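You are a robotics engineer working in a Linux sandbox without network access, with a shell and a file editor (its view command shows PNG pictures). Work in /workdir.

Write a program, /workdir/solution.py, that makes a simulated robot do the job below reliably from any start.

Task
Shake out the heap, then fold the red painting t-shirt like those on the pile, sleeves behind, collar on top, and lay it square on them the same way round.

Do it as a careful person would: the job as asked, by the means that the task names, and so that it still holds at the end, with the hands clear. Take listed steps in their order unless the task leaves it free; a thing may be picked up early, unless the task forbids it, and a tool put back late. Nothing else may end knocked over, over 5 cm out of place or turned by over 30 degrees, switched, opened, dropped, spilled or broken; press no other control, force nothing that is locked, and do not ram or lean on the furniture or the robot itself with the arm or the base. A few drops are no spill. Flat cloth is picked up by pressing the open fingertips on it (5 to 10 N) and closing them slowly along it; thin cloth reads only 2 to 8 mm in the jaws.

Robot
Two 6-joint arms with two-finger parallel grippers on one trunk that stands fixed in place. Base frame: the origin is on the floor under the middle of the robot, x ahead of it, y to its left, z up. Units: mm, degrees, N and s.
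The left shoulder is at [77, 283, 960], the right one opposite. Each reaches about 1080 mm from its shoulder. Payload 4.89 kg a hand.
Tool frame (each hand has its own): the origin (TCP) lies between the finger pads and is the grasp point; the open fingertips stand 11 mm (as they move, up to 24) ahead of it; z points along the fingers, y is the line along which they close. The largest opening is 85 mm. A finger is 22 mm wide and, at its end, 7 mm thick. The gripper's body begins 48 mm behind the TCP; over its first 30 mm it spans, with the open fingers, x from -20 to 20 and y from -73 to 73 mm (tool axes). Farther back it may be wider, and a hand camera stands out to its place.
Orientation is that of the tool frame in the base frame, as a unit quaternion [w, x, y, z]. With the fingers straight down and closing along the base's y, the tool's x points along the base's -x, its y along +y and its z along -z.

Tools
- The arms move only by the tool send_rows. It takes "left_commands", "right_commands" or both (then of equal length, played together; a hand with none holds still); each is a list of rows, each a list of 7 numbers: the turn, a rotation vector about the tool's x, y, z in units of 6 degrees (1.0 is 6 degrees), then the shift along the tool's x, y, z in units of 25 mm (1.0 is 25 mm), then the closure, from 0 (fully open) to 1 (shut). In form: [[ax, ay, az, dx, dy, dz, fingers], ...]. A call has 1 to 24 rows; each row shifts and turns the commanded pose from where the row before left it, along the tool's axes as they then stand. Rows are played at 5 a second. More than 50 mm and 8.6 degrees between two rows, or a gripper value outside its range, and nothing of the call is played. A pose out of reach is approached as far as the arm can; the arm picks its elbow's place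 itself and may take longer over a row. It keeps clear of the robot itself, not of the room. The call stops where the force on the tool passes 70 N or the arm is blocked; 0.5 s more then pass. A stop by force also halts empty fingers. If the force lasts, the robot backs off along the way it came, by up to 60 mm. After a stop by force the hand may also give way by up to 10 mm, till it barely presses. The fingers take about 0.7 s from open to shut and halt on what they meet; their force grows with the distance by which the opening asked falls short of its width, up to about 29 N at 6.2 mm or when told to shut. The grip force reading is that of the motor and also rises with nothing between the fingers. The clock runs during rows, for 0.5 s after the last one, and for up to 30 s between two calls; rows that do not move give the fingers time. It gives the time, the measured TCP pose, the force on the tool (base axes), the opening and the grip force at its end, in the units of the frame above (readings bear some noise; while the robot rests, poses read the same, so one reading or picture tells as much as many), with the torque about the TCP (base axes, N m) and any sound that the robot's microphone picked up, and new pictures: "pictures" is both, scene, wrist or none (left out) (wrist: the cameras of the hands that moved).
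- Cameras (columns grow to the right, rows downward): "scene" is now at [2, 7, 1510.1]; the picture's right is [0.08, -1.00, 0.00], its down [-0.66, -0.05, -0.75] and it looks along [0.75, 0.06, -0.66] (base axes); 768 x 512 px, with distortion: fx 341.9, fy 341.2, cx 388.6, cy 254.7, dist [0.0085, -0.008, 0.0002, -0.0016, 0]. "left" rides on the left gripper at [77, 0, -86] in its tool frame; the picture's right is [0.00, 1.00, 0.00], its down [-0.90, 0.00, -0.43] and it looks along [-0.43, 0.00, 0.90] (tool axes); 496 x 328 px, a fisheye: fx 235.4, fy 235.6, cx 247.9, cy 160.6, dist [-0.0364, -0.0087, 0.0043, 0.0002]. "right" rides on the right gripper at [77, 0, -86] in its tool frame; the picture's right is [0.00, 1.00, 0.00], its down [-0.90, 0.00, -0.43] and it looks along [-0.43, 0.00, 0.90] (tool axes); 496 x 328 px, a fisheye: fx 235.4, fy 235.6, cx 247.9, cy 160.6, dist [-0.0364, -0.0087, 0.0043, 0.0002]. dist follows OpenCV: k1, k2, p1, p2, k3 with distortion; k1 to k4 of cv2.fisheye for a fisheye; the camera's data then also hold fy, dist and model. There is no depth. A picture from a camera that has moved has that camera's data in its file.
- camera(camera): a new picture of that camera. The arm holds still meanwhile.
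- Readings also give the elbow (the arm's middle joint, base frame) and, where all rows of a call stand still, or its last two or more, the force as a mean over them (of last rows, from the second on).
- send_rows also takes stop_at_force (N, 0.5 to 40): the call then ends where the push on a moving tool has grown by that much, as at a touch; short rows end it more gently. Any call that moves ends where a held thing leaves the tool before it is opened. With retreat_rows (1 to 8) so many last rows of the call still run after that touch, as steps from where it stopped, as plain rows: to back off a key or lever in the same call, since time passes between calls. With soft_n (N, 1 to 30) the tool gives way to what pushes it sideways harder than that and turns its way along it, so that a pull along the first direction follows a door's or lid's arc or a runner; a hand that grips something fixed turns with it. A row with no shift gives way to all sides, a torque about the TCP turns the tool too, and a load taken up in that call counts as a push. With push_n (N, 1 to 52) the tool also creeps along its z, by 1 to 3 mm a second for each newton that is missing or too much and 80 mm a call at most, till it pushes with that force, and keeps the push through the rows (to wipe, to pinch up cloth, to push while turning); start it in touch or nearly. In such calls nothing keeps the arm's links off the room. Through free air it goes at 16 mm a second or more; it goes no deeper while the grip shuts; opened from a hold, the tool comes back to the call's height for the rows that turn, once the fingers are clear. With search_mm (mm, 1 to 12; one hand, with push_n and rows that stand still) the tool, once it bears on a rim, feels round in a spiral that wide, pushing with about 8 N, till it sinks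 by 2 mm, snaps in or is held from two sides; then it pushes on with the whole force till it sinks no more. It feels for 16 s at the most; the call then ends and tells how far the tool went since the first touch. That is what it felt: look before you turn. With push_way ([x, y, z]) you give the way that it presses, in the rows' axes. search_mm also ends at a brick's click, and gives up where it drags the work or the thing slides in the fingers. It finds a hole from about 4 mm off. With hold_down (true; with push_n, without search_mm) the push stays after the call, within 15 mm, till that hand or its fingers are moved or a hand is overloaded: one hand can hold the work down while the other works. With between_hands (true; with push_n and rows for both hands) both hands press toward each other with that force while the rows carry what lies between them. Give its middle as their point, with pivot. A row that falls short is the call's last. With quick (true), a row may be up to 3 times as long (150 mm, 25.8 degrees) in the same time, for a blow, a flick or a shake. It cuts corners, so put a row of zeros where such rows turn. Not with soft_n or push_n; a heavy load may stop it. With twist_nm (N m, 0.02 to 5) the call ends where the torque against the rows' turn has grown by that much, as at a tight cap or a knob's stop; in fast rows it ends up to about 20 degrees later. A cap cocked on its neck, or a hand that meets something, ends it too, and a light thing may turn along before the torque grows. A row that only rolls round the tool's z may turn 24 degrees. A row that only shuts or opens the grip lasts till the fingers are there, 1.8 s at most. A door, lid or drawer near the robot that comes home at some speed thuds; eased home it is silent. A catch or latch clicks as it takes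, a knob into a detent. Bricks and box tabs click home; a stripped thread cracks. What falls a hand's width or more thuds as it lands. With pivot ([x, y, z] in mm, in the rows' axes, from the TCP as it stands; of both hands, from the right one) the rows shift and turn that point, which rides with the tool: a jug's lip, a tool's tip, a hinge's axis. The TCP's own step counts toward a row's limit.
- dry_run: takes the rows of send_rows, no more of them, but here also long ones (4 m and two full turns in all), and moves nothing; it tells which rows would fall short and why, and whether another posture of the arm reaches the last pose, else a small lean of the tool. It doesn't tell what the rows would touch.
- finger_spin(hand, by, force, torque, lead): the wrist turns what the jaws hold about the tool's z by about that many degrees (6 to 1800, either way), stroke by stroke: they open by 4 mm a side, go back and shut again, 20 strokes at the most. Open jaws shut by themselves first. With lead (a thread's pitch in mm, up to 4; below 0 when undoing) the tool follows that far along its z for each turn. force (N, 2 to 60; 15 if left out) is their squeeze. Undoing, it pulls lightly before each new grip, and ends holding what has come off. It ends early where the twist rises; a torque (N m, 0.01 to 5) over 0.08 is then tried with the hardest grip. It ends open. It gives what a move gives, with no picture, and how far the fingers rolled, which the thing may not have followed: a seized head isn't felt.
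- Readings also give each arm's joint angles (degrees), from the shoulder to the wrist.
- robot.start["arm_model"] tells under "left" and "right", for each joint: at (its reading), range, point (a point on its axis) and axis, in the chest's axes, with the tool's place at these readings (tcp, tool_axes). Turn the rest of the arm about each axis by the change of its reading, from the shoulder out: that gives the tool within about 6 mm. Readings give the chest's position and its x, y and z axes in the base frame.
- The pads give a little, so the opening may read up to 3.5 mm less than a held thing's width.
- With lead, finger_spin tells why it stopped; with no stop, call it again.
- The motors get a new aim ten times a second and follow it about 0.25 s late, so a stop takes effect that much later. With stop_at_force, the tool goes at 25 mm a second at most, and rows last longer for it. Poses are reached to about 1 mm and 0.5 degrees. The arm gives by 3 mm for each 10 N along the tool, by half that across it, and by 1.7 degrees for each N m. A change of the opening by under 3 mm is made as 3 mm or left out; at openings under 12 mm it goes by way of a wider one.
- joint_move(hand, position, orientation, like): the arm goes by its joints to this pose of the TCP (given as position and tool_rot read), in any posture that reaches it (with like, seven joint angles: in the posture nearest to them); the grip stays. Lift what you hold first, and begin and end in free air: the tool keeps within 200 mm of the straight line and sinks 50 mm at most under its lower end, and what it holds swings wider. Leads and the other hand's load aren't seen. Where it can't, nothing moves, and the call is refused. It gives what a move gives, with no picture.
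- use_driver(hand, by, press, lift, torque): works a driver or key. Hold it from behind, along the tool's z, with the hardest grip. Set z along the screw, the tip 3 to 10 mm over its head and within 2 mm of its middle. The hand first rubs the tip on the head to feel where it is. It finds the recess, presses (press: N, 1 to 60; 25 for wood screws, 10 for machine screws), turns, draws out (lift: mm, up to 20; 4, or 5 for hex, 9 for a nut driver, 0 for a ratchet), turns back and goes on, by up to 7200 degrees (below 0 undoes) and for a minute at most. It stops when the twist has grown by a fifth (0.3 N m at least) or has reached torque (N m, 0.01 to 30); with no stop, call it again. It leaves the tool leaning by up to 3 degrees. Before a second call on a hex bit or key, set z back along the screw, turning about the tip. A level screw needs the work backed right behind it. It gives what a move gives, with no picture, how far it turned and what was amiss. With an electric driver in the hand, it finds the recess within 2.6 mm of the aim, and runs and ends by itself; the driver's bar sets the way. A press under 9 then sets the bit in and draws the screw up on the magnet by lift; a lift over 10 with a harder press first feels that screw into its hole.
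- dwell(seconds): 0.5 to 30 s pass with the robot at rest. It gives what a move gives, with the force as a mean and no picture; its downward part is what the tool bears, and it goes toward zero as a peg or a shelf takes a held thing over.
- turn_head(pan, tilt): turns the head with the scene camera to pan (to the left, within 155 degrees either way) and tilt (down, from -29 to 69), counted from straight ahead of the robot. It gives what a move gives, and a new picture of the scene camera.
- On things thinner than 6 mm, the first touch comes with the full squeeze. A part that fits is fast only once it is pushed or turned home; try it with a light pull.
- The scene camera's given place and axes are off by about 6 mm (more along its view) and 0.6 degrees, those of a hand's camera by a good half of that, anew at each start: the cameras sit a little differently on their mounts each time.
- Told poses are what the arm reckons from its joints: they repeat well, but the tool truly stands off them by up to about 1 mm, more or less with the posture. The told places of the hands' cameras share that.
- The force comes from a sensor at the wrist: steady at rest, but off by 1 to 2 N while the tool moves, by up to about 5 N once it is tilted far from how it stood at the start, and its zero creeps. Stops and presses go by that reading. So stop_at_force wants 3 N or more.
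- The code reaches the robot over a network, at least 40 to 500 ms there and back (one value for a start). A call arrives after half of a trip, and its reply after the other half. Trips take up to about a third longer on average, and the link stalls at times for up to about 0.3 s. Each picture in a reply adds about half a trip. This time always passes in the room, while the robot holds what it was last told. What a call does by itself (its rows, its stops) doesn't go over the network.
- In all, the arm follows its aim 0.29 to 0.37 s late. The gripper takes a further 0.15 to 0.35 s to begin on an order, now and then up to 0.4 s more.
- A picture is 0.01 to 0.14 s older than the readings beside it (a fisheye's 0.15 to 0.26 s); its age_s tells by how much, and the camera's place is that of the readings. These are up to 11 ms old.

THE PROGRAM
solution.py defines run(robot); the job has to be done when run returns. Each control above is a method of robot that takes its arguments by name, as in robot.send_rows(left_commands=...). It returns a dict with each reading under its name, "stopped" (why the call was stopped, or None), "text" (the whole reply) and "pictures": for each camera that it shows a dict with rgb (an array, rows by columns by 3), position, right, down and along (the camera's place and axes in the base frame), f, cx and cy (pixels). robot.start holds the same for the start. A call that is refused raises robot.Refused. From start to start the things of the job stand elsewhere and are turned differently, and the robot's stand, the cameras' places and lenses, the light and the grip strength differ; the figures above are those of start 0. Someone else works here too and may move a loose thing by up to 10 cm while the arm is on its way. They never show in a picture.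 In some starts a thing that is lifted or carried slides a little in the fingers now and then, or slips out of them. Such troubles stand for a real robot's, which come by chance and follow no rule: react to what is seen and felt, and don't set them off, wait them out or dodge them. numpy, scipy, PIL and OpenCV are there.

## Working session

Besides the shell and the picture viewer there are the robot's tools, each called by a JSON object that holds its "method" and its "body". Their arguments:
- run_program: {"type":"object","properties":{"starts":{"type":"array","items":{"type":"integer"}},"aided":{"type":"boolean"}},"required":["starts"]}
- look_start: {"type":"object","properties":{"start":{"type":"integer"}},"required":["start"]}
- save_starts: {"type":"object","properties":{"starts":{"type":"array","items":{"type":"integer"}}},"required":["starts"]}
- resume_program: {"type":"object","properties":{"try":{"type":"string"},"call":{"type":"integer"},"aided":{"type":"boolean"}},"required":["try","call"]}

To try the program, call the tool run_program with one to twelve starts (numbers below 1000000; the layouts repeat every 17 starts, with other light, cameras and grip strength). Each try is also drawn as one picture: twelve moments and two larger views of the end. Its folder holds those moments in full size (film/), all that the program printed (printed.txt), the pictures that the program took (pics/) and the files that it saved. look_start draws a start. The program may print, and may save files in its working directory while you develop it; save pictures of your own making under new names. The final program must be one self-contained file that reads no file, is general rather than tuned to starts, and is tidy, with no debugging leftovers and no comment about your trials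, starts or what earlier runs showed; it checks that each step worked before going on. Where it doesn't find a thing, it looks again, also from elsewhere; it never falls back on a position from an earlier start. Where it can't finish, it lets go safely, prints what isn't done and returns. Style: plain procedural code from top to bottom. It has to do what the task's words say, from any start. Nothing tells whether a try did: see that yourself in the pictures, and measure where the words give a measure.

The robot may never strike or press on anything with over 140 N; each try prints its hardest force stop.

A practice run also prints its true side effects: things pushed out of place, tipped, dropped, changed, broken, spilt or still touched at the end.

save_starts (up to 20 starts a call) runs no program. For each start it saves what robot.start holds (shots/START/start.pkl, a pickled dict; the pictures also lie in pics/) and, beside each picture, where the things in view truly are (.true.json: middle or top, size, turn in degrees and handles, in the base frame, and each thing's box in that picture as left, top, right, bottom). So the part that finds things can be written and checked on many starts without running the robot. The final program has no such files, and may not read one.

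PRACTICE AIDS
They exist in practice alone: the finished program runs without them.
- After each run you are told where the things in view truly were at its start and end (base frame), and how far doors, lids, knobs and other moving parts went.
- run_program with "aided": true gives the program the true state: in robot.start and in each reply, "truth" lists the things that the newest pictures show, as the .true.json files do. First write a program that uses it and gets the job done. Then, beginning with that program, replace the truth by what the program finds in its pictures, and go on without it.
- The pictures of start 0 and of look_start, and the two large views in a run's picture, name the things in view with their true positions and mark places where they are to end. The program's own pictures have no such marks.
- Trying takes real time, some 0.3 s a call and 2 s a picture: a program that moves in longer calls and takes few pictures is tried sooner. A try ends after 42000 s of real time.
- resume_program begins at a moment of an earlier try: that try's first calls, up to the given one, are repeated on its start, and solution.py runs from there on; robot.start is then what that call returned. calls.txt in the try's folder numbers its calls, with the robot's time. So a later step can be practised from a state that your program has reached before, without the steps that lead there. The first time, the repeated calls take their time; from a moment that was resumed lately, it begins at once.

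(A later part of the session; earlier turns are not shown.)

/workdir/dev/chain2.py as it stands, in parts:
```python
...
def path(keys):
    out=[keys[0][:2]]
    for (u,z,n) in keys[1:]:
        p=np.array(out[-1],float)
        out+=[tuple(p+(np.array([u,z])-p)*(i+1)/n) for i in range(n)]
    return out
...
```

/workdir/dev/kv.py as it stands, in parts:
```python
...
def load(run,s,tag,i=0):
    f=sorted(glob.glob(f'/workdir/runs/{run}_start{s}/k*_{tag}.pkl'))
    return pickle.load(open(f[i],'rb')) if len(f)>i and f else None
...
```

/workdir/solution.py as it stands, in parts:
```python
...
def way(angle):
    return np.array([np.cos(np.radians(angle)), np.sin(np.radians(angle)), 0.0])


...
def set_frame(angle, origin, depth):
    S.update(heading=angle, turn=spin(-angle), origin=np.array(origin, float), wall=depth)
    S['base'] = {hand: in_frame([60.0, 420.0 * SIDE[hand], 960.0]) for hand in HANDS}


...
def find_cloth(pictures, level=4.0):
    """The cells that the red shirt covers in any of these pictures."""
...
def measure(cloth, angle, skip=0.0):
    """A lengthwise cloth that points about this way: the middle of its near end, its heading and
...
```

View /workdir/runs/026_start332/film.png

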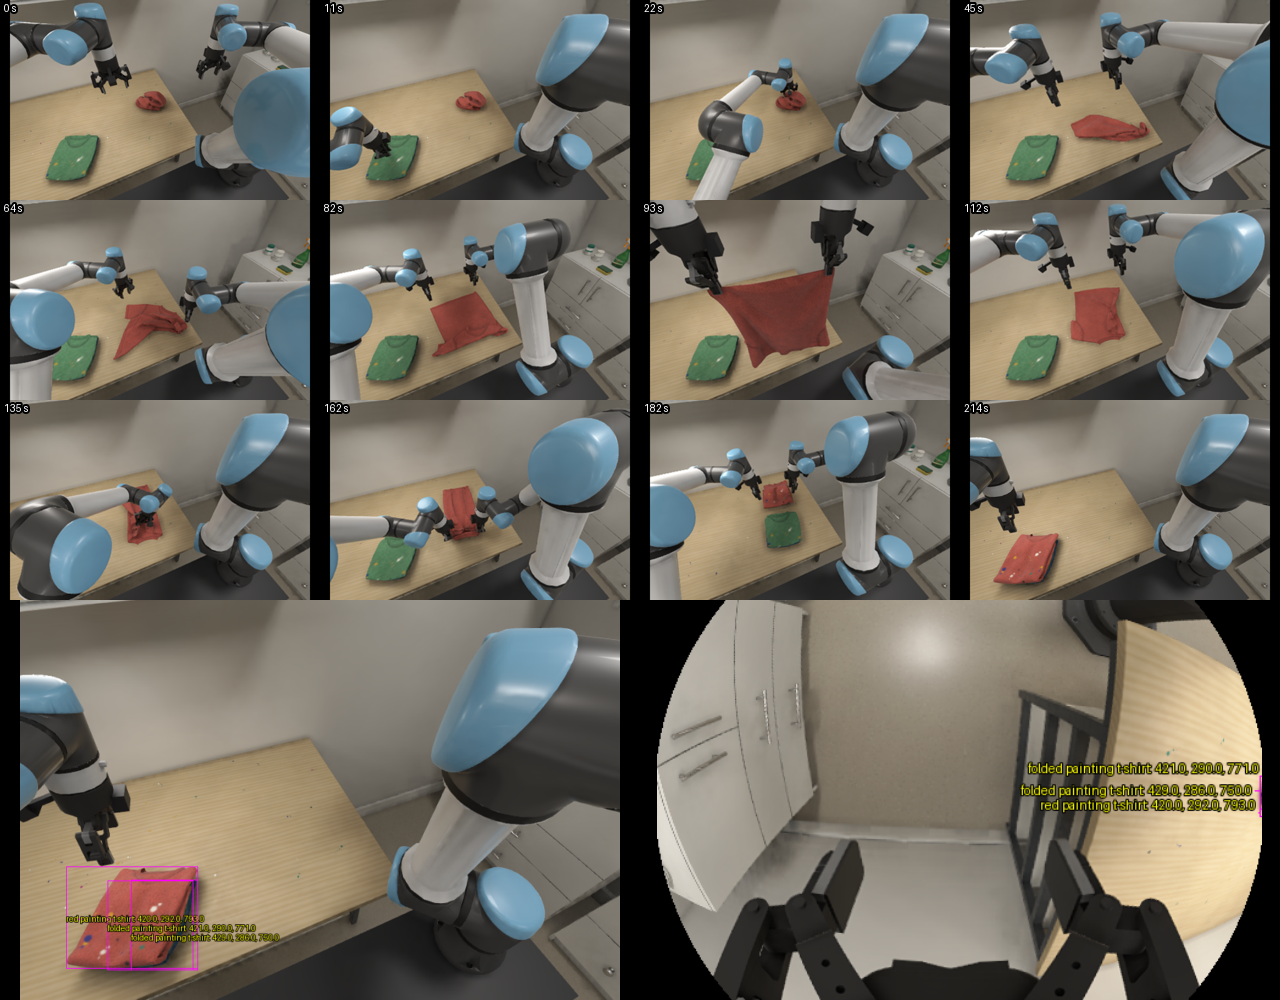

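{"method": "run_program", "body": {"starts": [337,338,339,340,341,343,344,346,349,351,352,353]}}

```text
start 337: the program ran to its end; ended at 234 s after 84 calls; force stops 0; side effects: none; picture: runs/027_start337/film.png
truly, at the start (base frame, mm): red painting t-shirt middle [534.0, -17.0, 775.0], its own corners (two of the hem, then the upper outer ends) [[478.0, -50.0, 741.0], [521.0, 4.0, 741.0], [640.0, -12.0, 741.0], [563.0, -52.0, 741.0]], the middle of its top edge [552.0, -37.0, 816.0], 17% lying open
truly, at the end (base frame, mm): red painting t-shirt middle [409.0, 512.0, 795.0], its own corners (two of the hem, then the upper outer ends) [[477.0, 575.0, 792.0], [485.0, 483.0, 790.0], [446.0, 502.0, 795.0], [412.0, 597.0, 792.0]], the middle of its top edge [534.0, 533.0, 779.0], 29% lying open; folded painting t-shirt middle [412.0, 513.0, 771.0], turned -83.0 degrees; folded painting t-shirt middle [424.0, 519.0, 750.0], turned -84.0 degrees
The red t-shirt lies folded on the pile.

start 338: the program ran to its end; ended at 222 s after 86 calls; force stops 0; side effects: none; picture: runs/027_start338/film.png
truly, at the start (base frame, mm): red painting t-shirt middle [772.0, 51.0, 775.0], its own corners (two of the hem, then the upper outer ends) [[723.0, 8.0, 741.0], [756.0, 69.0, 741.0], [875.0, 76.0, 741.0], [808.0, 22.0, 741.0]], the middle of its top edge [794.0, 36.0, 816.0], 17% lying open
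truly, at the end (base frame, mm): red painting t-shirt middle [555.0, 657.0, 795.0], its own corners (two of the hem, then the upper outer ends) [[648.0, 742.0, 789.0], [636.0, 632.0, 791.0], [591.0, 635.0, 789.0], [548.0, 732.0, 808.0]], the middle of its top edge [677.0, 679.0, 774.0], 28% lying open; folded painting t-shirt middle [555.0, 654.0, 771.0], turned -76.0 degrees; folded painting t-shirt middle [565.0, 662.0, 750.0], turned -77.0 degrees
The red t-shirt lies folded on the pile.

start 339: the program ran to its end; ended at 254 s after 93 calls; force stops 0; side effects: none; picture: runs/027_start339/film.png
truly, at the start (base frame, mm): red painting t-shirt middle [534.0, 96.0, 775.0], its own corners (two of the hem, then the upper outer ends) [[469.0, 87.0, 741.0], [530.0, 121.0, 741.0], [634.0, 61.0, 741.0], [548.0, 53.0, 741.0]], the middle of its top edge [544.0, 71.0, 816.0], 17% lying open
truly, at the end (base frame, mm): red painting t-shirt middle [390.0, 753.0, 795.0], its own corners (two of the hem, then the upper outer ends) [[470.0, 737.0, 803.0], [454.0, 695.0, 790.0], [386.0, 691.0, 797.0], [439.0, 800.0, 791.0]], the middle of its top edge [496.0, 686.0, 780.0], 28% lying open; folded painting t-shirt middle [393.0, 755.0, 771.0], turned -115.0 degrees; folded painting t-shirt middle [397.0, 757.0, 750.0], turned -117.0 degrees
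The red t-shirt lies folded on the pile.

start 340: the program ran to its end; ended at 258 s after 91 calls; force stops 0; side effects: none; picture: runs/027_start340/film.png
truly, at the start (base frame, mm): red painting t-shirt middle [788.0, 74.0, 775.0], its own corners (two of the hem, then the upper outer ends) [[729.0, 47.0, 741.0], [778.0, 96.0, 741.0], [894.0, 68.0, 741.0], [814.0, 36.0, 741.0]], the middle of its top edge [805.0, 53.0, 816.0], 17% lying open
truly, at the end (base frame, mm): red painting t-shirt middle [649.0, 633.0, 793.0], its own corners (two of the hem, then the upper outer ends) [[705.0, 699.0, 790.0], [722.0, 599.0, 790.0], [706.0, 565.0, 791.0], [696.0, 655.0, 787.0]], the middle of its top edge [786.0, 651.0, 772.0], 31% lying open; folded painting t-shirt middle [658.0, 637.0, 771.0], turned -79.0 degrees; folded painting t-shirt middle [669.0, 644.0, 750.0], turned -81.0 degrees
The red t-shirt lies folded on the pile.

start 341: the program ran to its end; ended at 218 s after 84 calls; force stops 0; side effects: none; picture: runs/027_start341/film.png
truly, at the start (base frame, mm): red painting t-shirt middle [604.0, 101.0, 775.0], its own corners (two of the hem, then the upper outer ends) [[541.0, 87.0, 741.0], [599.0, 124.0, 741.0], [707.0, 72.0, 741.0], [622.0, 58.0, 741.0]], the middle of its top edge [616.0, 76.0, 816.0], 17% lying open
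truly, at the end (base frame, mm): red painting t-shirt middle [504.0, 699.0, 794.0], its own corners (two of the hem, then the upper outer ends) [[574.0, 751.0, 803.0], [604.0, 655.0, 789.0], [547.0, 693.0, 786.0], [517.0, 801.0, 786.0]], the middle of its top edge [629.0, 723.0, 776.0], 29% lying open; folded painting t-shirt middle [506.0, 701.0, 771.0], turned -73.0 degrees; folded painting t-shirt middle [517.0, 708.0, 750.0], turned -76.0 degrees
The red t-shirt lies folded on the pile.

start 343: the program ran to its end; ended at 241 s after 86 calls; force stops 0; side effects: none; picture: runs/027_start343/film.png
truly, at the start (base frame, mm): red painting t-shirt middle [616.0, -137.0, 775.0], its own corners (two of the hem, then the upper outer ends) [[561.0, -102.0, 741.0], [629.0, -116.0, 741.0], [670.0, -229.0, 741.0], [599.0, -179.0, 741.0]], the middle of its top edge [608.0, -162.0, 816.0], 17% lying open; folded painting t-shirt middle [876.0, 416.0, 771.0], turned -121.0 degrees; folded painting t-shirt middle [892.0, 417.0, 750.0], turned -124.0 degrees
truly, at the end (base frame, mm): red painting t-shirt middle [864.0, 422.0, 793.0], its own corners (two of the hem, then the upper outer ends) [[956.0, 390.0, 792.0], [895.0, 345.0, 791.0], [893.0, 390.0, 787.0], [937.0, 443.0, 790.0]], the middle of its top edge [988.0, 369.0, 776.0], 31% lying open; folded painting t-shirt middle [870.0, 415.0, 771.0], turned -119.0 degrees; folded painting t-shirt middle [883.0, 414.0, 750.0], turned -121.0 degrees
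The red t-shirt lies folded on the pile.

start 344: the program ran to its end; ended at 207 s after 85 calls; force stops 0; side effects: none; picture: runs/027_start344/film.png
truly, at the start (base frame, mm): red painting t-shirt middle [557.0, 77.0, 775.0], its own corners (two of the hem, then the upper outer ends) [[492.0, 71.0, 741.0], [555.0, 101.0, 741.0], [655.0, 34.0, 741.0], [568.0, 32.0, 741.0]], the middle of its top edge [566.0, 51.0, 816.0], 17% lying open
truly, at the end (base frame, mm): red painting t-shirt middle [396.0, 602.0, 796.0], its own corners (two of the hem, then the upper outer ends) [[462.0, 644.0, 789.0], [454.0, 562.0, 794.0], [448.0, 591.0, 786.0], [439.0, 686.0, 793.0]], the middle of its top edge [534.0, 611.0, 780.0], 29% lying open; folded painting t-shirt middle [411.0, 597.0, 771.0], turned -85.0 degrees; folded painting t-shirt middle [423.0, 601.0, 750.0], turned -87.0 degrees
The red t-shirt lies folded on the pile.

start 346: the program ran to its end; ended at 213 s after 86 calls; force stops 0; side effects: none; picture: runs/027_start346/film.png
truly, at the start (base frame, mm): red painting t-shirt middle [572.0, -311.0, 775.0], its own corners (two of the hem, then the upper outer ends) [[522.0, -268.0, 741.0], [588.0, -292.0, 741.0], [611.0, -410.0, 741.0], [548.0, -350.0, 741.0]], the middle of its top edge [559.0, -335.0, 816.0], 17% lying open
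truly, at the end (base frame, mm): red painting t-shirt middle [746.0, 160.0, 794.0], its own corners (two of the hem, then the upper outer ends) [[841.0, 153.0, 791.0], [780.0, 102.0, 791.0], [767.0, 107.0, 790.0], [822.0, 172.0, 791.0]], the middle of its top edge [854.0, 91.0, 768.0], 30% lying open; folded painting t-shirt middle [745.0, 157.0, 771.0], turned -119.0 degrees; folded painting t-shirt middle [758.0, 156.0, 750.0], turned -121.0 degrees
The red t-shirt lies folded on the pile.

start 349: the program ran to its end; ended at 213 s after 87 calls; force stops 0; side effects: none; picture: runs/027_start349/film.png
truly, at the start (base frame, mm): red painting t-shirt middle [638.0, -222.0, 775.0], its own corners (two of the hem, then the upper outer ends) [[575.0, -235.0, 741.0], [633.0, -198.0, 741.0], [740.0, -252.0, 741.0], [655.0, -264.0, 741.0]], the middle of its top edge [650.0, -246.0, 816.0], 17% lying open; folded painting t-shirt middle [435.0, 280.0, 771.0], turned -108.0 degrees
truly, at the end (base frame, mm): red painting t-shirt middle [414.0, 293.0, 795.0], its own corners (two of the hem, then the upper outer ends) [[505.0, 287.0, 801.0], [469.0, 210.0, 789.0], [434.0, 212.0, 790.0], [439.0, 345.0, 790.0]], the middle of its top edge [535.0, 243.0, 782.0], 29% lying open; folded painting t-shirt middle [424.0, 290.0, 771.0], turned -109.0 degrees; folded painting t-shirt middle [431.0, 287.0, 750.0], turned -112.0 degrees
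The red t-shirt lies folded on the pile.

start 351: the program ran to its end; ended at 284 s after 99 calls; force stops 0; side effects: none; picture: runs/027_start351/film.png
truly, at the start (base frame, mm): red painting t-shirt middle [704.0, 278.0, 775.0], its own corners (two of the hem, then the upper outer ends) [[653.0, 238.0, 741.0], [689.0, 297.0, 741.0], [808.0, 296.0, 741.0], [738.0, 247.0, 741.0]], the middle of its top edge [725.0, 261.0, 816.0], 17% lying open; folded painting t-shirt middle [556.0, 776.0, 771.0], turned -115.0 degrees; folded painting t-shirt middle [566.0, 781.0, 750.0], turned -118.0 degrees
truly, at the end (base frame, mm): red painting t-shirt middle [577.0, 767.0, 795.0], its own corners (two of the hem, then the upper outer ends) [[668.0, 768.0, 796.0], [617.0, 673.0, 791.0], [574.0, 719.0, 798.0], [625.0, 793.0, 791.0]], the middle of its top edge [683.0, 701.0, 775.0], 30% lying open; folded painting t-shirt middle [575.0, 770.0, 771.0], turned -113.0 degrees; folded painting t-shirt middle [582.0, 769.0, 750.0], turned -114.0 degrees
The red t-shirt lies folded on the pile.

start 352: the program ran to its end; ended at 214 s after 84 calls; force stops 0; side effects: none; picture: runs/027_start352/film.png
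truly, at the start (base frame, mm): red painting t-shirt middle [551.0, 63.0, 775.0], its own corners (two of the hem, then the upper outer ends) [[486.0, 65.0, 741.0], [552.0, 88.0, 741.0], [644.0, 10.0, 741.0], [558.0, 18.0, 741.0]], the middle of its top edge [557.0, 37.0, 816.0], 17% lying open; folded painting t-shirt middle [422.0, 562.0, 771.0], turned -89.0 degrees
truly, at the end (base frame, mm): red painting t-shirt middle [413.0, 558.0, 793.0], its own corners (two of the hem, then the upper outer ends) [[489.0, 602.0, 789.0], [476.0, 519.0, 793.0], [476.0, 496.0, 798.0], [436.0, 647.0, 791.0]], the middle of its top edge [549.0, 560.0, 772.0], 31% lying open; folded painting t-shirt middle [420.0, 558.0, 771.0], turned -87.0 degrees; folded painting t-shirt middle [430.0, 560.0, 750.0], turned -88.0 degrees
The red t-shirt lies folded on the pile.

start 353: the program ran to its end; ended at 263 s after 91 calls; force stops 0; side effects: none; picture: runs/027_start353/film.png
truly, at the start (base frame, mm): red painting t-shirt middle [818.0, 285.0, 775.0], its own corners (two of the hem, then the upper outer ends) [[761.0, 254.0, 741.0], [806.0, 307.0, 741.0], [924.0, 287.0, 741.0], [846.0, 249.0, 741.0]], the middle of its top edge [836.0, 265.0, 816.0], 17% lying open
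truly, at the end (base frame, mm): red painting t-shirt middle [700.0, 849.0, 793.0], its own corners (two of the hem, then the upper outer ends) [[780.0, 897.0, 792.0], [760.0, 781.0, 790.0], [767.0, 748.0, 783.0], [724.0, 902.0, 790.0]], the middle of its top edge [828.0, 870.0, 764.0], 31% lying open; folded painting t-shirt middle [695.0, 843.0, 771.0], turned -92.0 degrees; folded painting t-shirt middle [703.0, 840.0, 750.0], turned -94.0 degrees
The red t-shirt lies folded on the pile.
```

```bash
cd /workdir/dev; python3 fin.py 027 337:412,513,-83 338:555,654,-76 339:393,755,-115 340:658,637,-79 341:506,701,-73 343:870,415,-119 344:411,597,-85 346:745,157,-119 349:424,290,-109 351:575,770,-113 352:420,558,-87 353:695,843,-92; cp /tmp/m.png fin_027.png
```

```text
337 out near 3 far 5 L 8 R 10 | middle [1. 1.] turn -0.8 size 241 x 226
338 out near 7 far 5 L 10 R -2 | middle [1. 1.] turn -3.1 size 244 x 209
339 out near 5 far 9 L -0 R 4 | middle [ 1. -0.] turn -3.2 size 242 x 210
340 out near 5 far 21 L 14 R 6 | middle [7. 3.] turn -0.5 size 259 x 229
341 out near 9 far 3 L -0 R 22 | middle [-2. -9.] turn -3.1 size 243 x 224
343 out near 15 far 9 L 10 R 6 | middle [-6.  3.] turn -1.4 size 255 x 225
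344 out near 11 far 9 L 10 R -6 | middle [-5.  7.] turn 0.9 size 253 x 215
346 out near 3 far 9 L 6 R -0 | middle [3. 6.] turn -3.1 size 247 x 216
349 out near 23 far 3 L 18 R 8 | middle [-7.  1.] turn -4.9 size 255 x 216
351 out near 3 far 13 L 10 R 8 | middle [4. 2.] turn -3.6 size 245 x 219
352 out near 13 far 11 L 6 R 4 | middle [-3.  0.] turn -0.6 size 259 x 220
353 out near -3 far 9 L 18 R 2 | middle [3. 7.] turn 1.3 size 241 x 224
```

View /workdir/dev/fin_027.png

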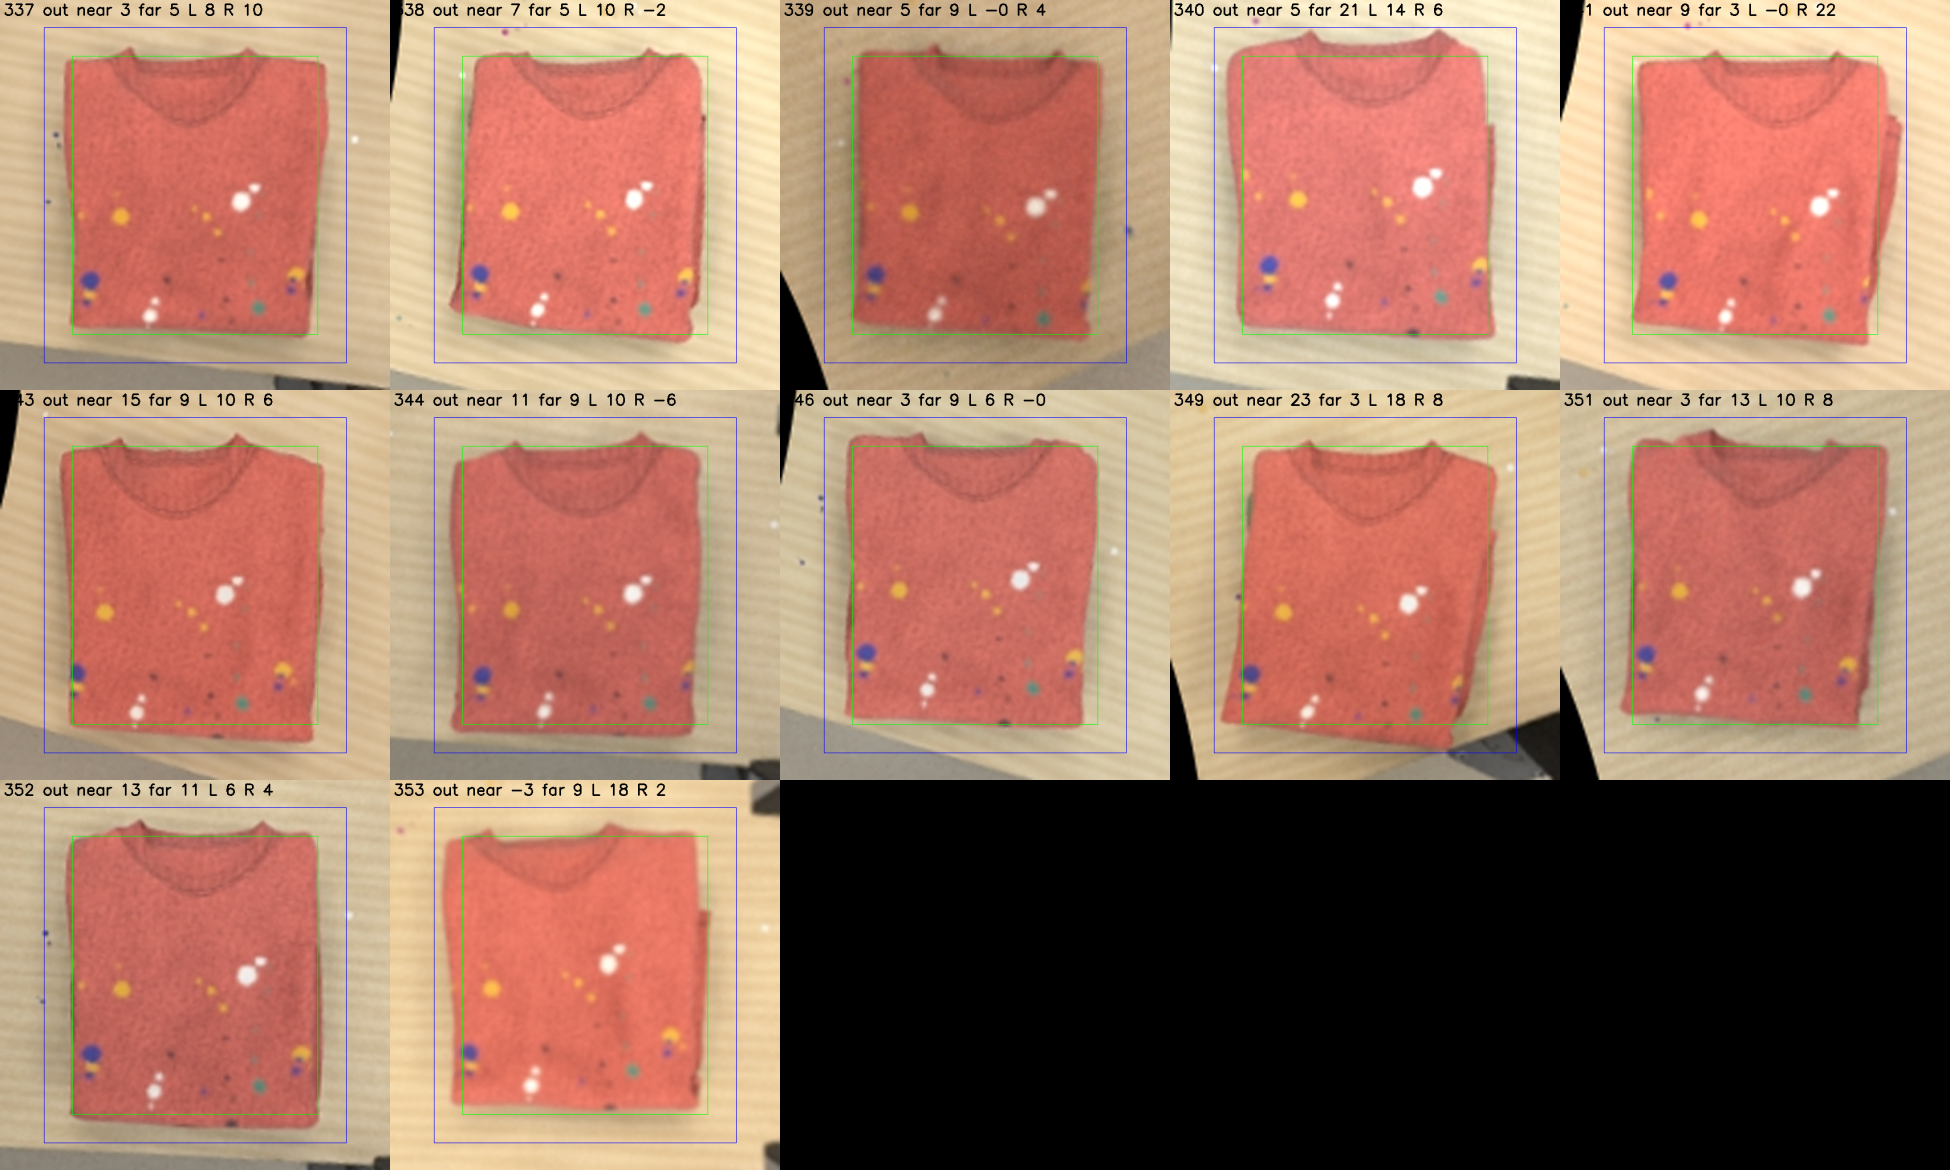

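```bash
cd /workdir/dev; python3 t_skew.py 027; python3 t_skew2.py; cp /tmp/m.png half_027.png; python3 t_lay2.py 027; python3 - <<'E'
import sys,glob,json,cv2,numpy as np
sys.path.insert(0,'/workdir'); import solution as M, pv, mont
from solution import *
ims=[]
for s,(x,y,yaw) in {'341':(506,701,-73),'349':(424,290,-109),'353':(695,843,-92)}.items():
    p=pv.load(sorted(glob.glob(f'/workdir/runs/027_start{s}/pics/*_left.json'))[-1]); yaw+=90
    set_frame(yaw,np.array([x,y,738.])-way(yaw)*300-way(yaw+90)*300,1e4)
    c=find_cloth([p],50.); o,a,L,sl=measure(c,0.); print(s,round(a,1),'L',sl[:,1].round().astype(int).tolist(),'\n   R',sl[:,2].round().astype(int).tolist(),'bulge',(abs(sl[:,1:]).max(0)-abs(np.median(sl[:,1:],axis=0))).round())
E
```

```text
12
027 337 turn   3.4 foldskew  -0.5 size 248 x 200 maxw 204 fill 0.98 bulge [1. 3.] <<<
027 338 turn   5.3 foldskew   4.0 size 247 x 196 maxw 205 fill 0.95 bulge [11.  2.] <<<
027 339 turn  -0.1 foldskew   3.0 size 246 x 197 maxw 207 fill 0.97 bulge [6. 5.] 
027 340 turn   3.6 foldskew   4.8 size 271 x 220 maxw 222 fill 0.92 bulge [15.  9.] <<<
027 341 turn   1.9 foldskew  -0.6 size 252 x 199 maxw 212 fill 0.95 bulge [12.  1.] 
027 343 turn   3.6 foldskew   2.2 size 260 x 208 maxw 210 fill 0.98 bulge [3. 3.] <<<
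027 344 turn   2.6 foldskew   0.3 size 256 x 199 maxw 207 fill 0.96 bulge [11.  4.] 
027 346 turn   0.3 foldskew   1.1 size 254 x 196 maxw 205 fill 0.95 bulge [5. 4.] 
027 349 turn  -0.6 foldskew  -3.0 size 259 x 191 maxw 199 fill 0.94 bulge [2. 5.] 
027 351 turn  -0.9 foldskew   0.6 size 245 x 205 maxw 208 fill 0.97 bulge [4. 5.] 
027 352 turn   3.0 foldskew   0.0 size 260 x 205 maxw 209 fill 0.95 bulge [4. 2.] <<<
027 353 turn   1.3 foldskew   0.8 size 249 x 208 maxw 212 fill 0.95 bulge [7. 6.] 
337    3.4   -0.5    0.7    0.2    0.6   -7.2    0.1    1.1    0.3  209.2  215.7  232.3  234.5
338    5.3    4.0    0.5   15.7   -1.8  -18.5    2.7   -3.1   -3.8  209.9  210.7  202.9  216.3
339   -0.1    3.0   -1.5    6.9   -1.2   -5.4   -0.8   -3.0   -3.7  204.3  206.1  214.2  215.8
340    3.6    4.8   -6.1   16.4    1.3  -13.9   -7.2    0.9    5.7  226.1  224.2  227.3  242.9
341    1.9   -0.6    2.9   22.5   -0.9  -16.4    1.0   -6.5   -8.3  204.4  222.1  228.3  240.7
343    3.6    2.2   -1.6    2.0    1.0   -4.3   -2.0   -1.1    4.6  214.6  221.9  227.8  231.9
344    2.6    0.3    1.1   10.7    3.0  -14.4    2.0    4.8    7.2  206.1  214.0  216.0  220.9
346    0.3    1.1   -0.8    2.2    0.4   -7.0   -2.0    1.8    4.8  207.8  208.2  220.3  222.8
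349   -0.6   -3.0    6.7   -6.1   -3.0  -10.2    6.8   -6.6  -10.1  210.8  217.5  210.4  227.7
351   -0.9    0.6    1.6   10.6   -2.2  -10.4    0.7   -3.3   -4.7  208.7  210.7  226.1  227.1
352    3.0    0.0   -0.0    6.4    1.3   -6.5   -0.8    1.2    7.0  216.7  218.2  221.0  227.0
353    1.3    0.8   -0.2    6.1    3.4   -5.4    3.1    6.4    9.5  216.0  224.6  224.6  234.6
      turn   skew   rect      d  fturn    L-R  mfold   mmid  mneck  wfold   wmid  wneck   boxw
mn     2.0    1.1    0.3    7.8    0.2  -10.0    0.3   -0.6    0.7  211.2  216.2  220.9  228.5
sd     1.9    2.1    2.9    7.6    1.9    4.6    3.3    3.9    6.3    6.0    6.1    8.3    8.4
ske   0.48   1.00  -0.85   0.47   0.17  -0.16  -0.66   0.19   0.32   0.38  -0.09  -0.10  -0.11
rec  -0.41  -0.85   1.00  -0.31  -0.50  -0.15   0.90  -0.47  -0.63  -0.57  -0.13  -0.31  -0.19
d     0.35   0.47  -0.31   1.00   0.05  -0.70  -0.31  -0.11  -0.06   0.01   0.14   0.06   0.21
ftu   0.36   0.17  -0.50   0.05   1.00   0.26  -0.33   0.91   0.93   0.38   0.44   0.39   0.26
L-R  -0.35  -0.16  -0.15  -0.70   0.26   1.00  -0.11   0.31   0.36   0.10  -0.02   0.35  -0.03
fturn ['skew'] [-0.02  0.16] se [0.62 0.27] res 1.9 of 1.9
fturn ['rect'] [ 0.24 -0.33] se [0.48 0.17] res 1.7 of 1.9
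fturn ['skew', 'd'] [ 0.04  0.18 -0.01] se [0.78 0.3  0.08] res 1.9 of 1.9
L-R ['d'] [-6.64 -0.43] se [1.35 0.12] res 3.3 of 4.6
L-R ['d', 'skew'] [-6.67 -0.49  0.49] se [1.3  0.14 0.5 ] res 3.1 of 4.6
mfold ['skew'] [ 1.42 -1.06] se [0.8  0.34] res 2.4 of 3.3
mneck ['skew'] [-0.35  0.99] se [1.96 0.84] res 6.0 of 6.3
mneck ['rect'] [ 1.08 -1.38] se [1.43 0.49] res 4.9 of 6.3
341 -4.2 L [107, 106, 104, 104, 104, 103, 104, 105, 105, 106, 107, 109, 110, 111, 112, 112, 111, 114, 115, 115, 118, 118, 115] 
   R [-98, -97, -100, -101, -103, -104, -103, -105, -107, -109, -110, -111, -113, -114, -114, -113, -114, -115, -115, -108, -99, -98, -98] bulge [9. 7.]
349 -8.1 L [106, 106, 105, 104, 104, 103, 103, 102, 104, 107, 106, 106, 107, 107, 107, 107, 106, 106, 106, 107, 109, 110, 109, 84] 
   R [-94, -94, -99, -101, -103, -103, -104, -104, -105, -107, -107, -108, -109, -108, -109, -108, -106, -106, -107, -100, -100, -101, -101, -100] bulge [4. 5.]
353 1.9 L [110, 109, 109, 109, 108, 108, 106, 107, 107, 107, 108, 110, 110, 111, 111, 113, 113, 114, 114, 112, 111, 109] 
   R [-103, -103, -105, -108, -108, -108, -109, -111, -111, -112, -112, -114, -115, -115, -115, -118, -112, -108, -109, -107, -107, -108] bulge [4. 9.]
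```

View /workdir/dev/half_027.png

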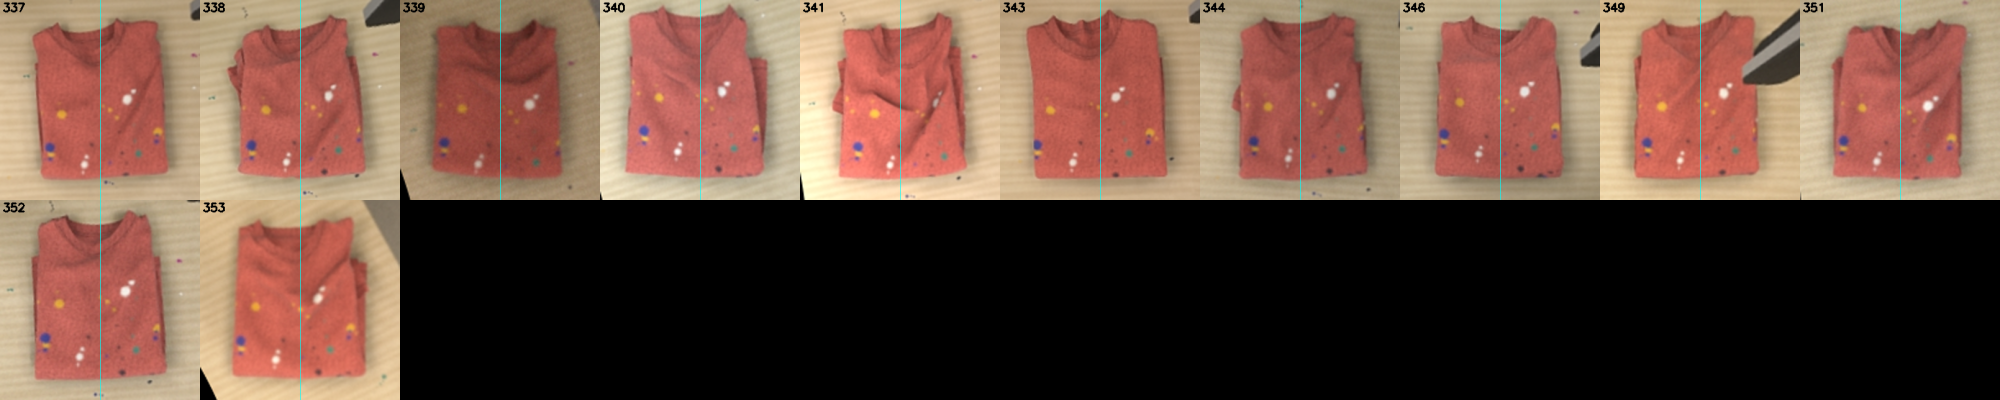

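```bash
cd /workdir; cmp solution.py dev/final.py && cmp solution.py dev/sol_026.py && echo same; wc solution.py; python3 -m py_compile solution.py && echo compiles; grep -n "open(\|np.load\|pickle\|imread\|truth\|#dev" solution.py; ls; ls dev | head -80
```

```text
same
 1371  8788 65797 solution.py
compiles
__pycache__
dev
pics
runs
shots
solution.py
start0
a_base.py
a_base_008.py
a_base_011.py
a_base_012.py
a_base_013.py
a_base_020.py
a_base_023.py
b_see.py
b_see_008.py
b_see_011.py
b_see_012.py
b_see_013.py
b_see_020.py
c_steps.py
c_steps_008.py
c_steps_011.py
c_steps_012.py
c_steps_013.py
c_steps_020.py
c_steps_021.py
c_steps_023.py
cam.py
chain.py
chain2.py
e1.py
e2.py
e2b.py
e3.py
e4.py
e5.py
fake.py
fin.py
fin_027.png
final.py
final_before_wrap.py
flings.py
fv.py
half_027.png
kin.py
kv.py
lay.pkl
lib0.py
lib1.py
mk.sh
mont.py
ov.py
pv.py
skew.pkl
slow.py
sol_020.py
sol_023.py
sol_026.py
strip.py
t_141.py
t_315.py
t_arms.py
t_cal.py
t_cast.py
t_col.py
t_e3.py
t_h.py
t_hem.py
t_kin.py
t_lay.py
t_lay2.py
t_mis.py
t_near.py
t_p.py
t_p2.py
t_place2.py
t_push.py
t_rect.py
t_see.py
t_shelf.py
t_side.py
t_skew.py
t_skew2.py
t_skew3.py
t_skew4.py
t_tab.py
```

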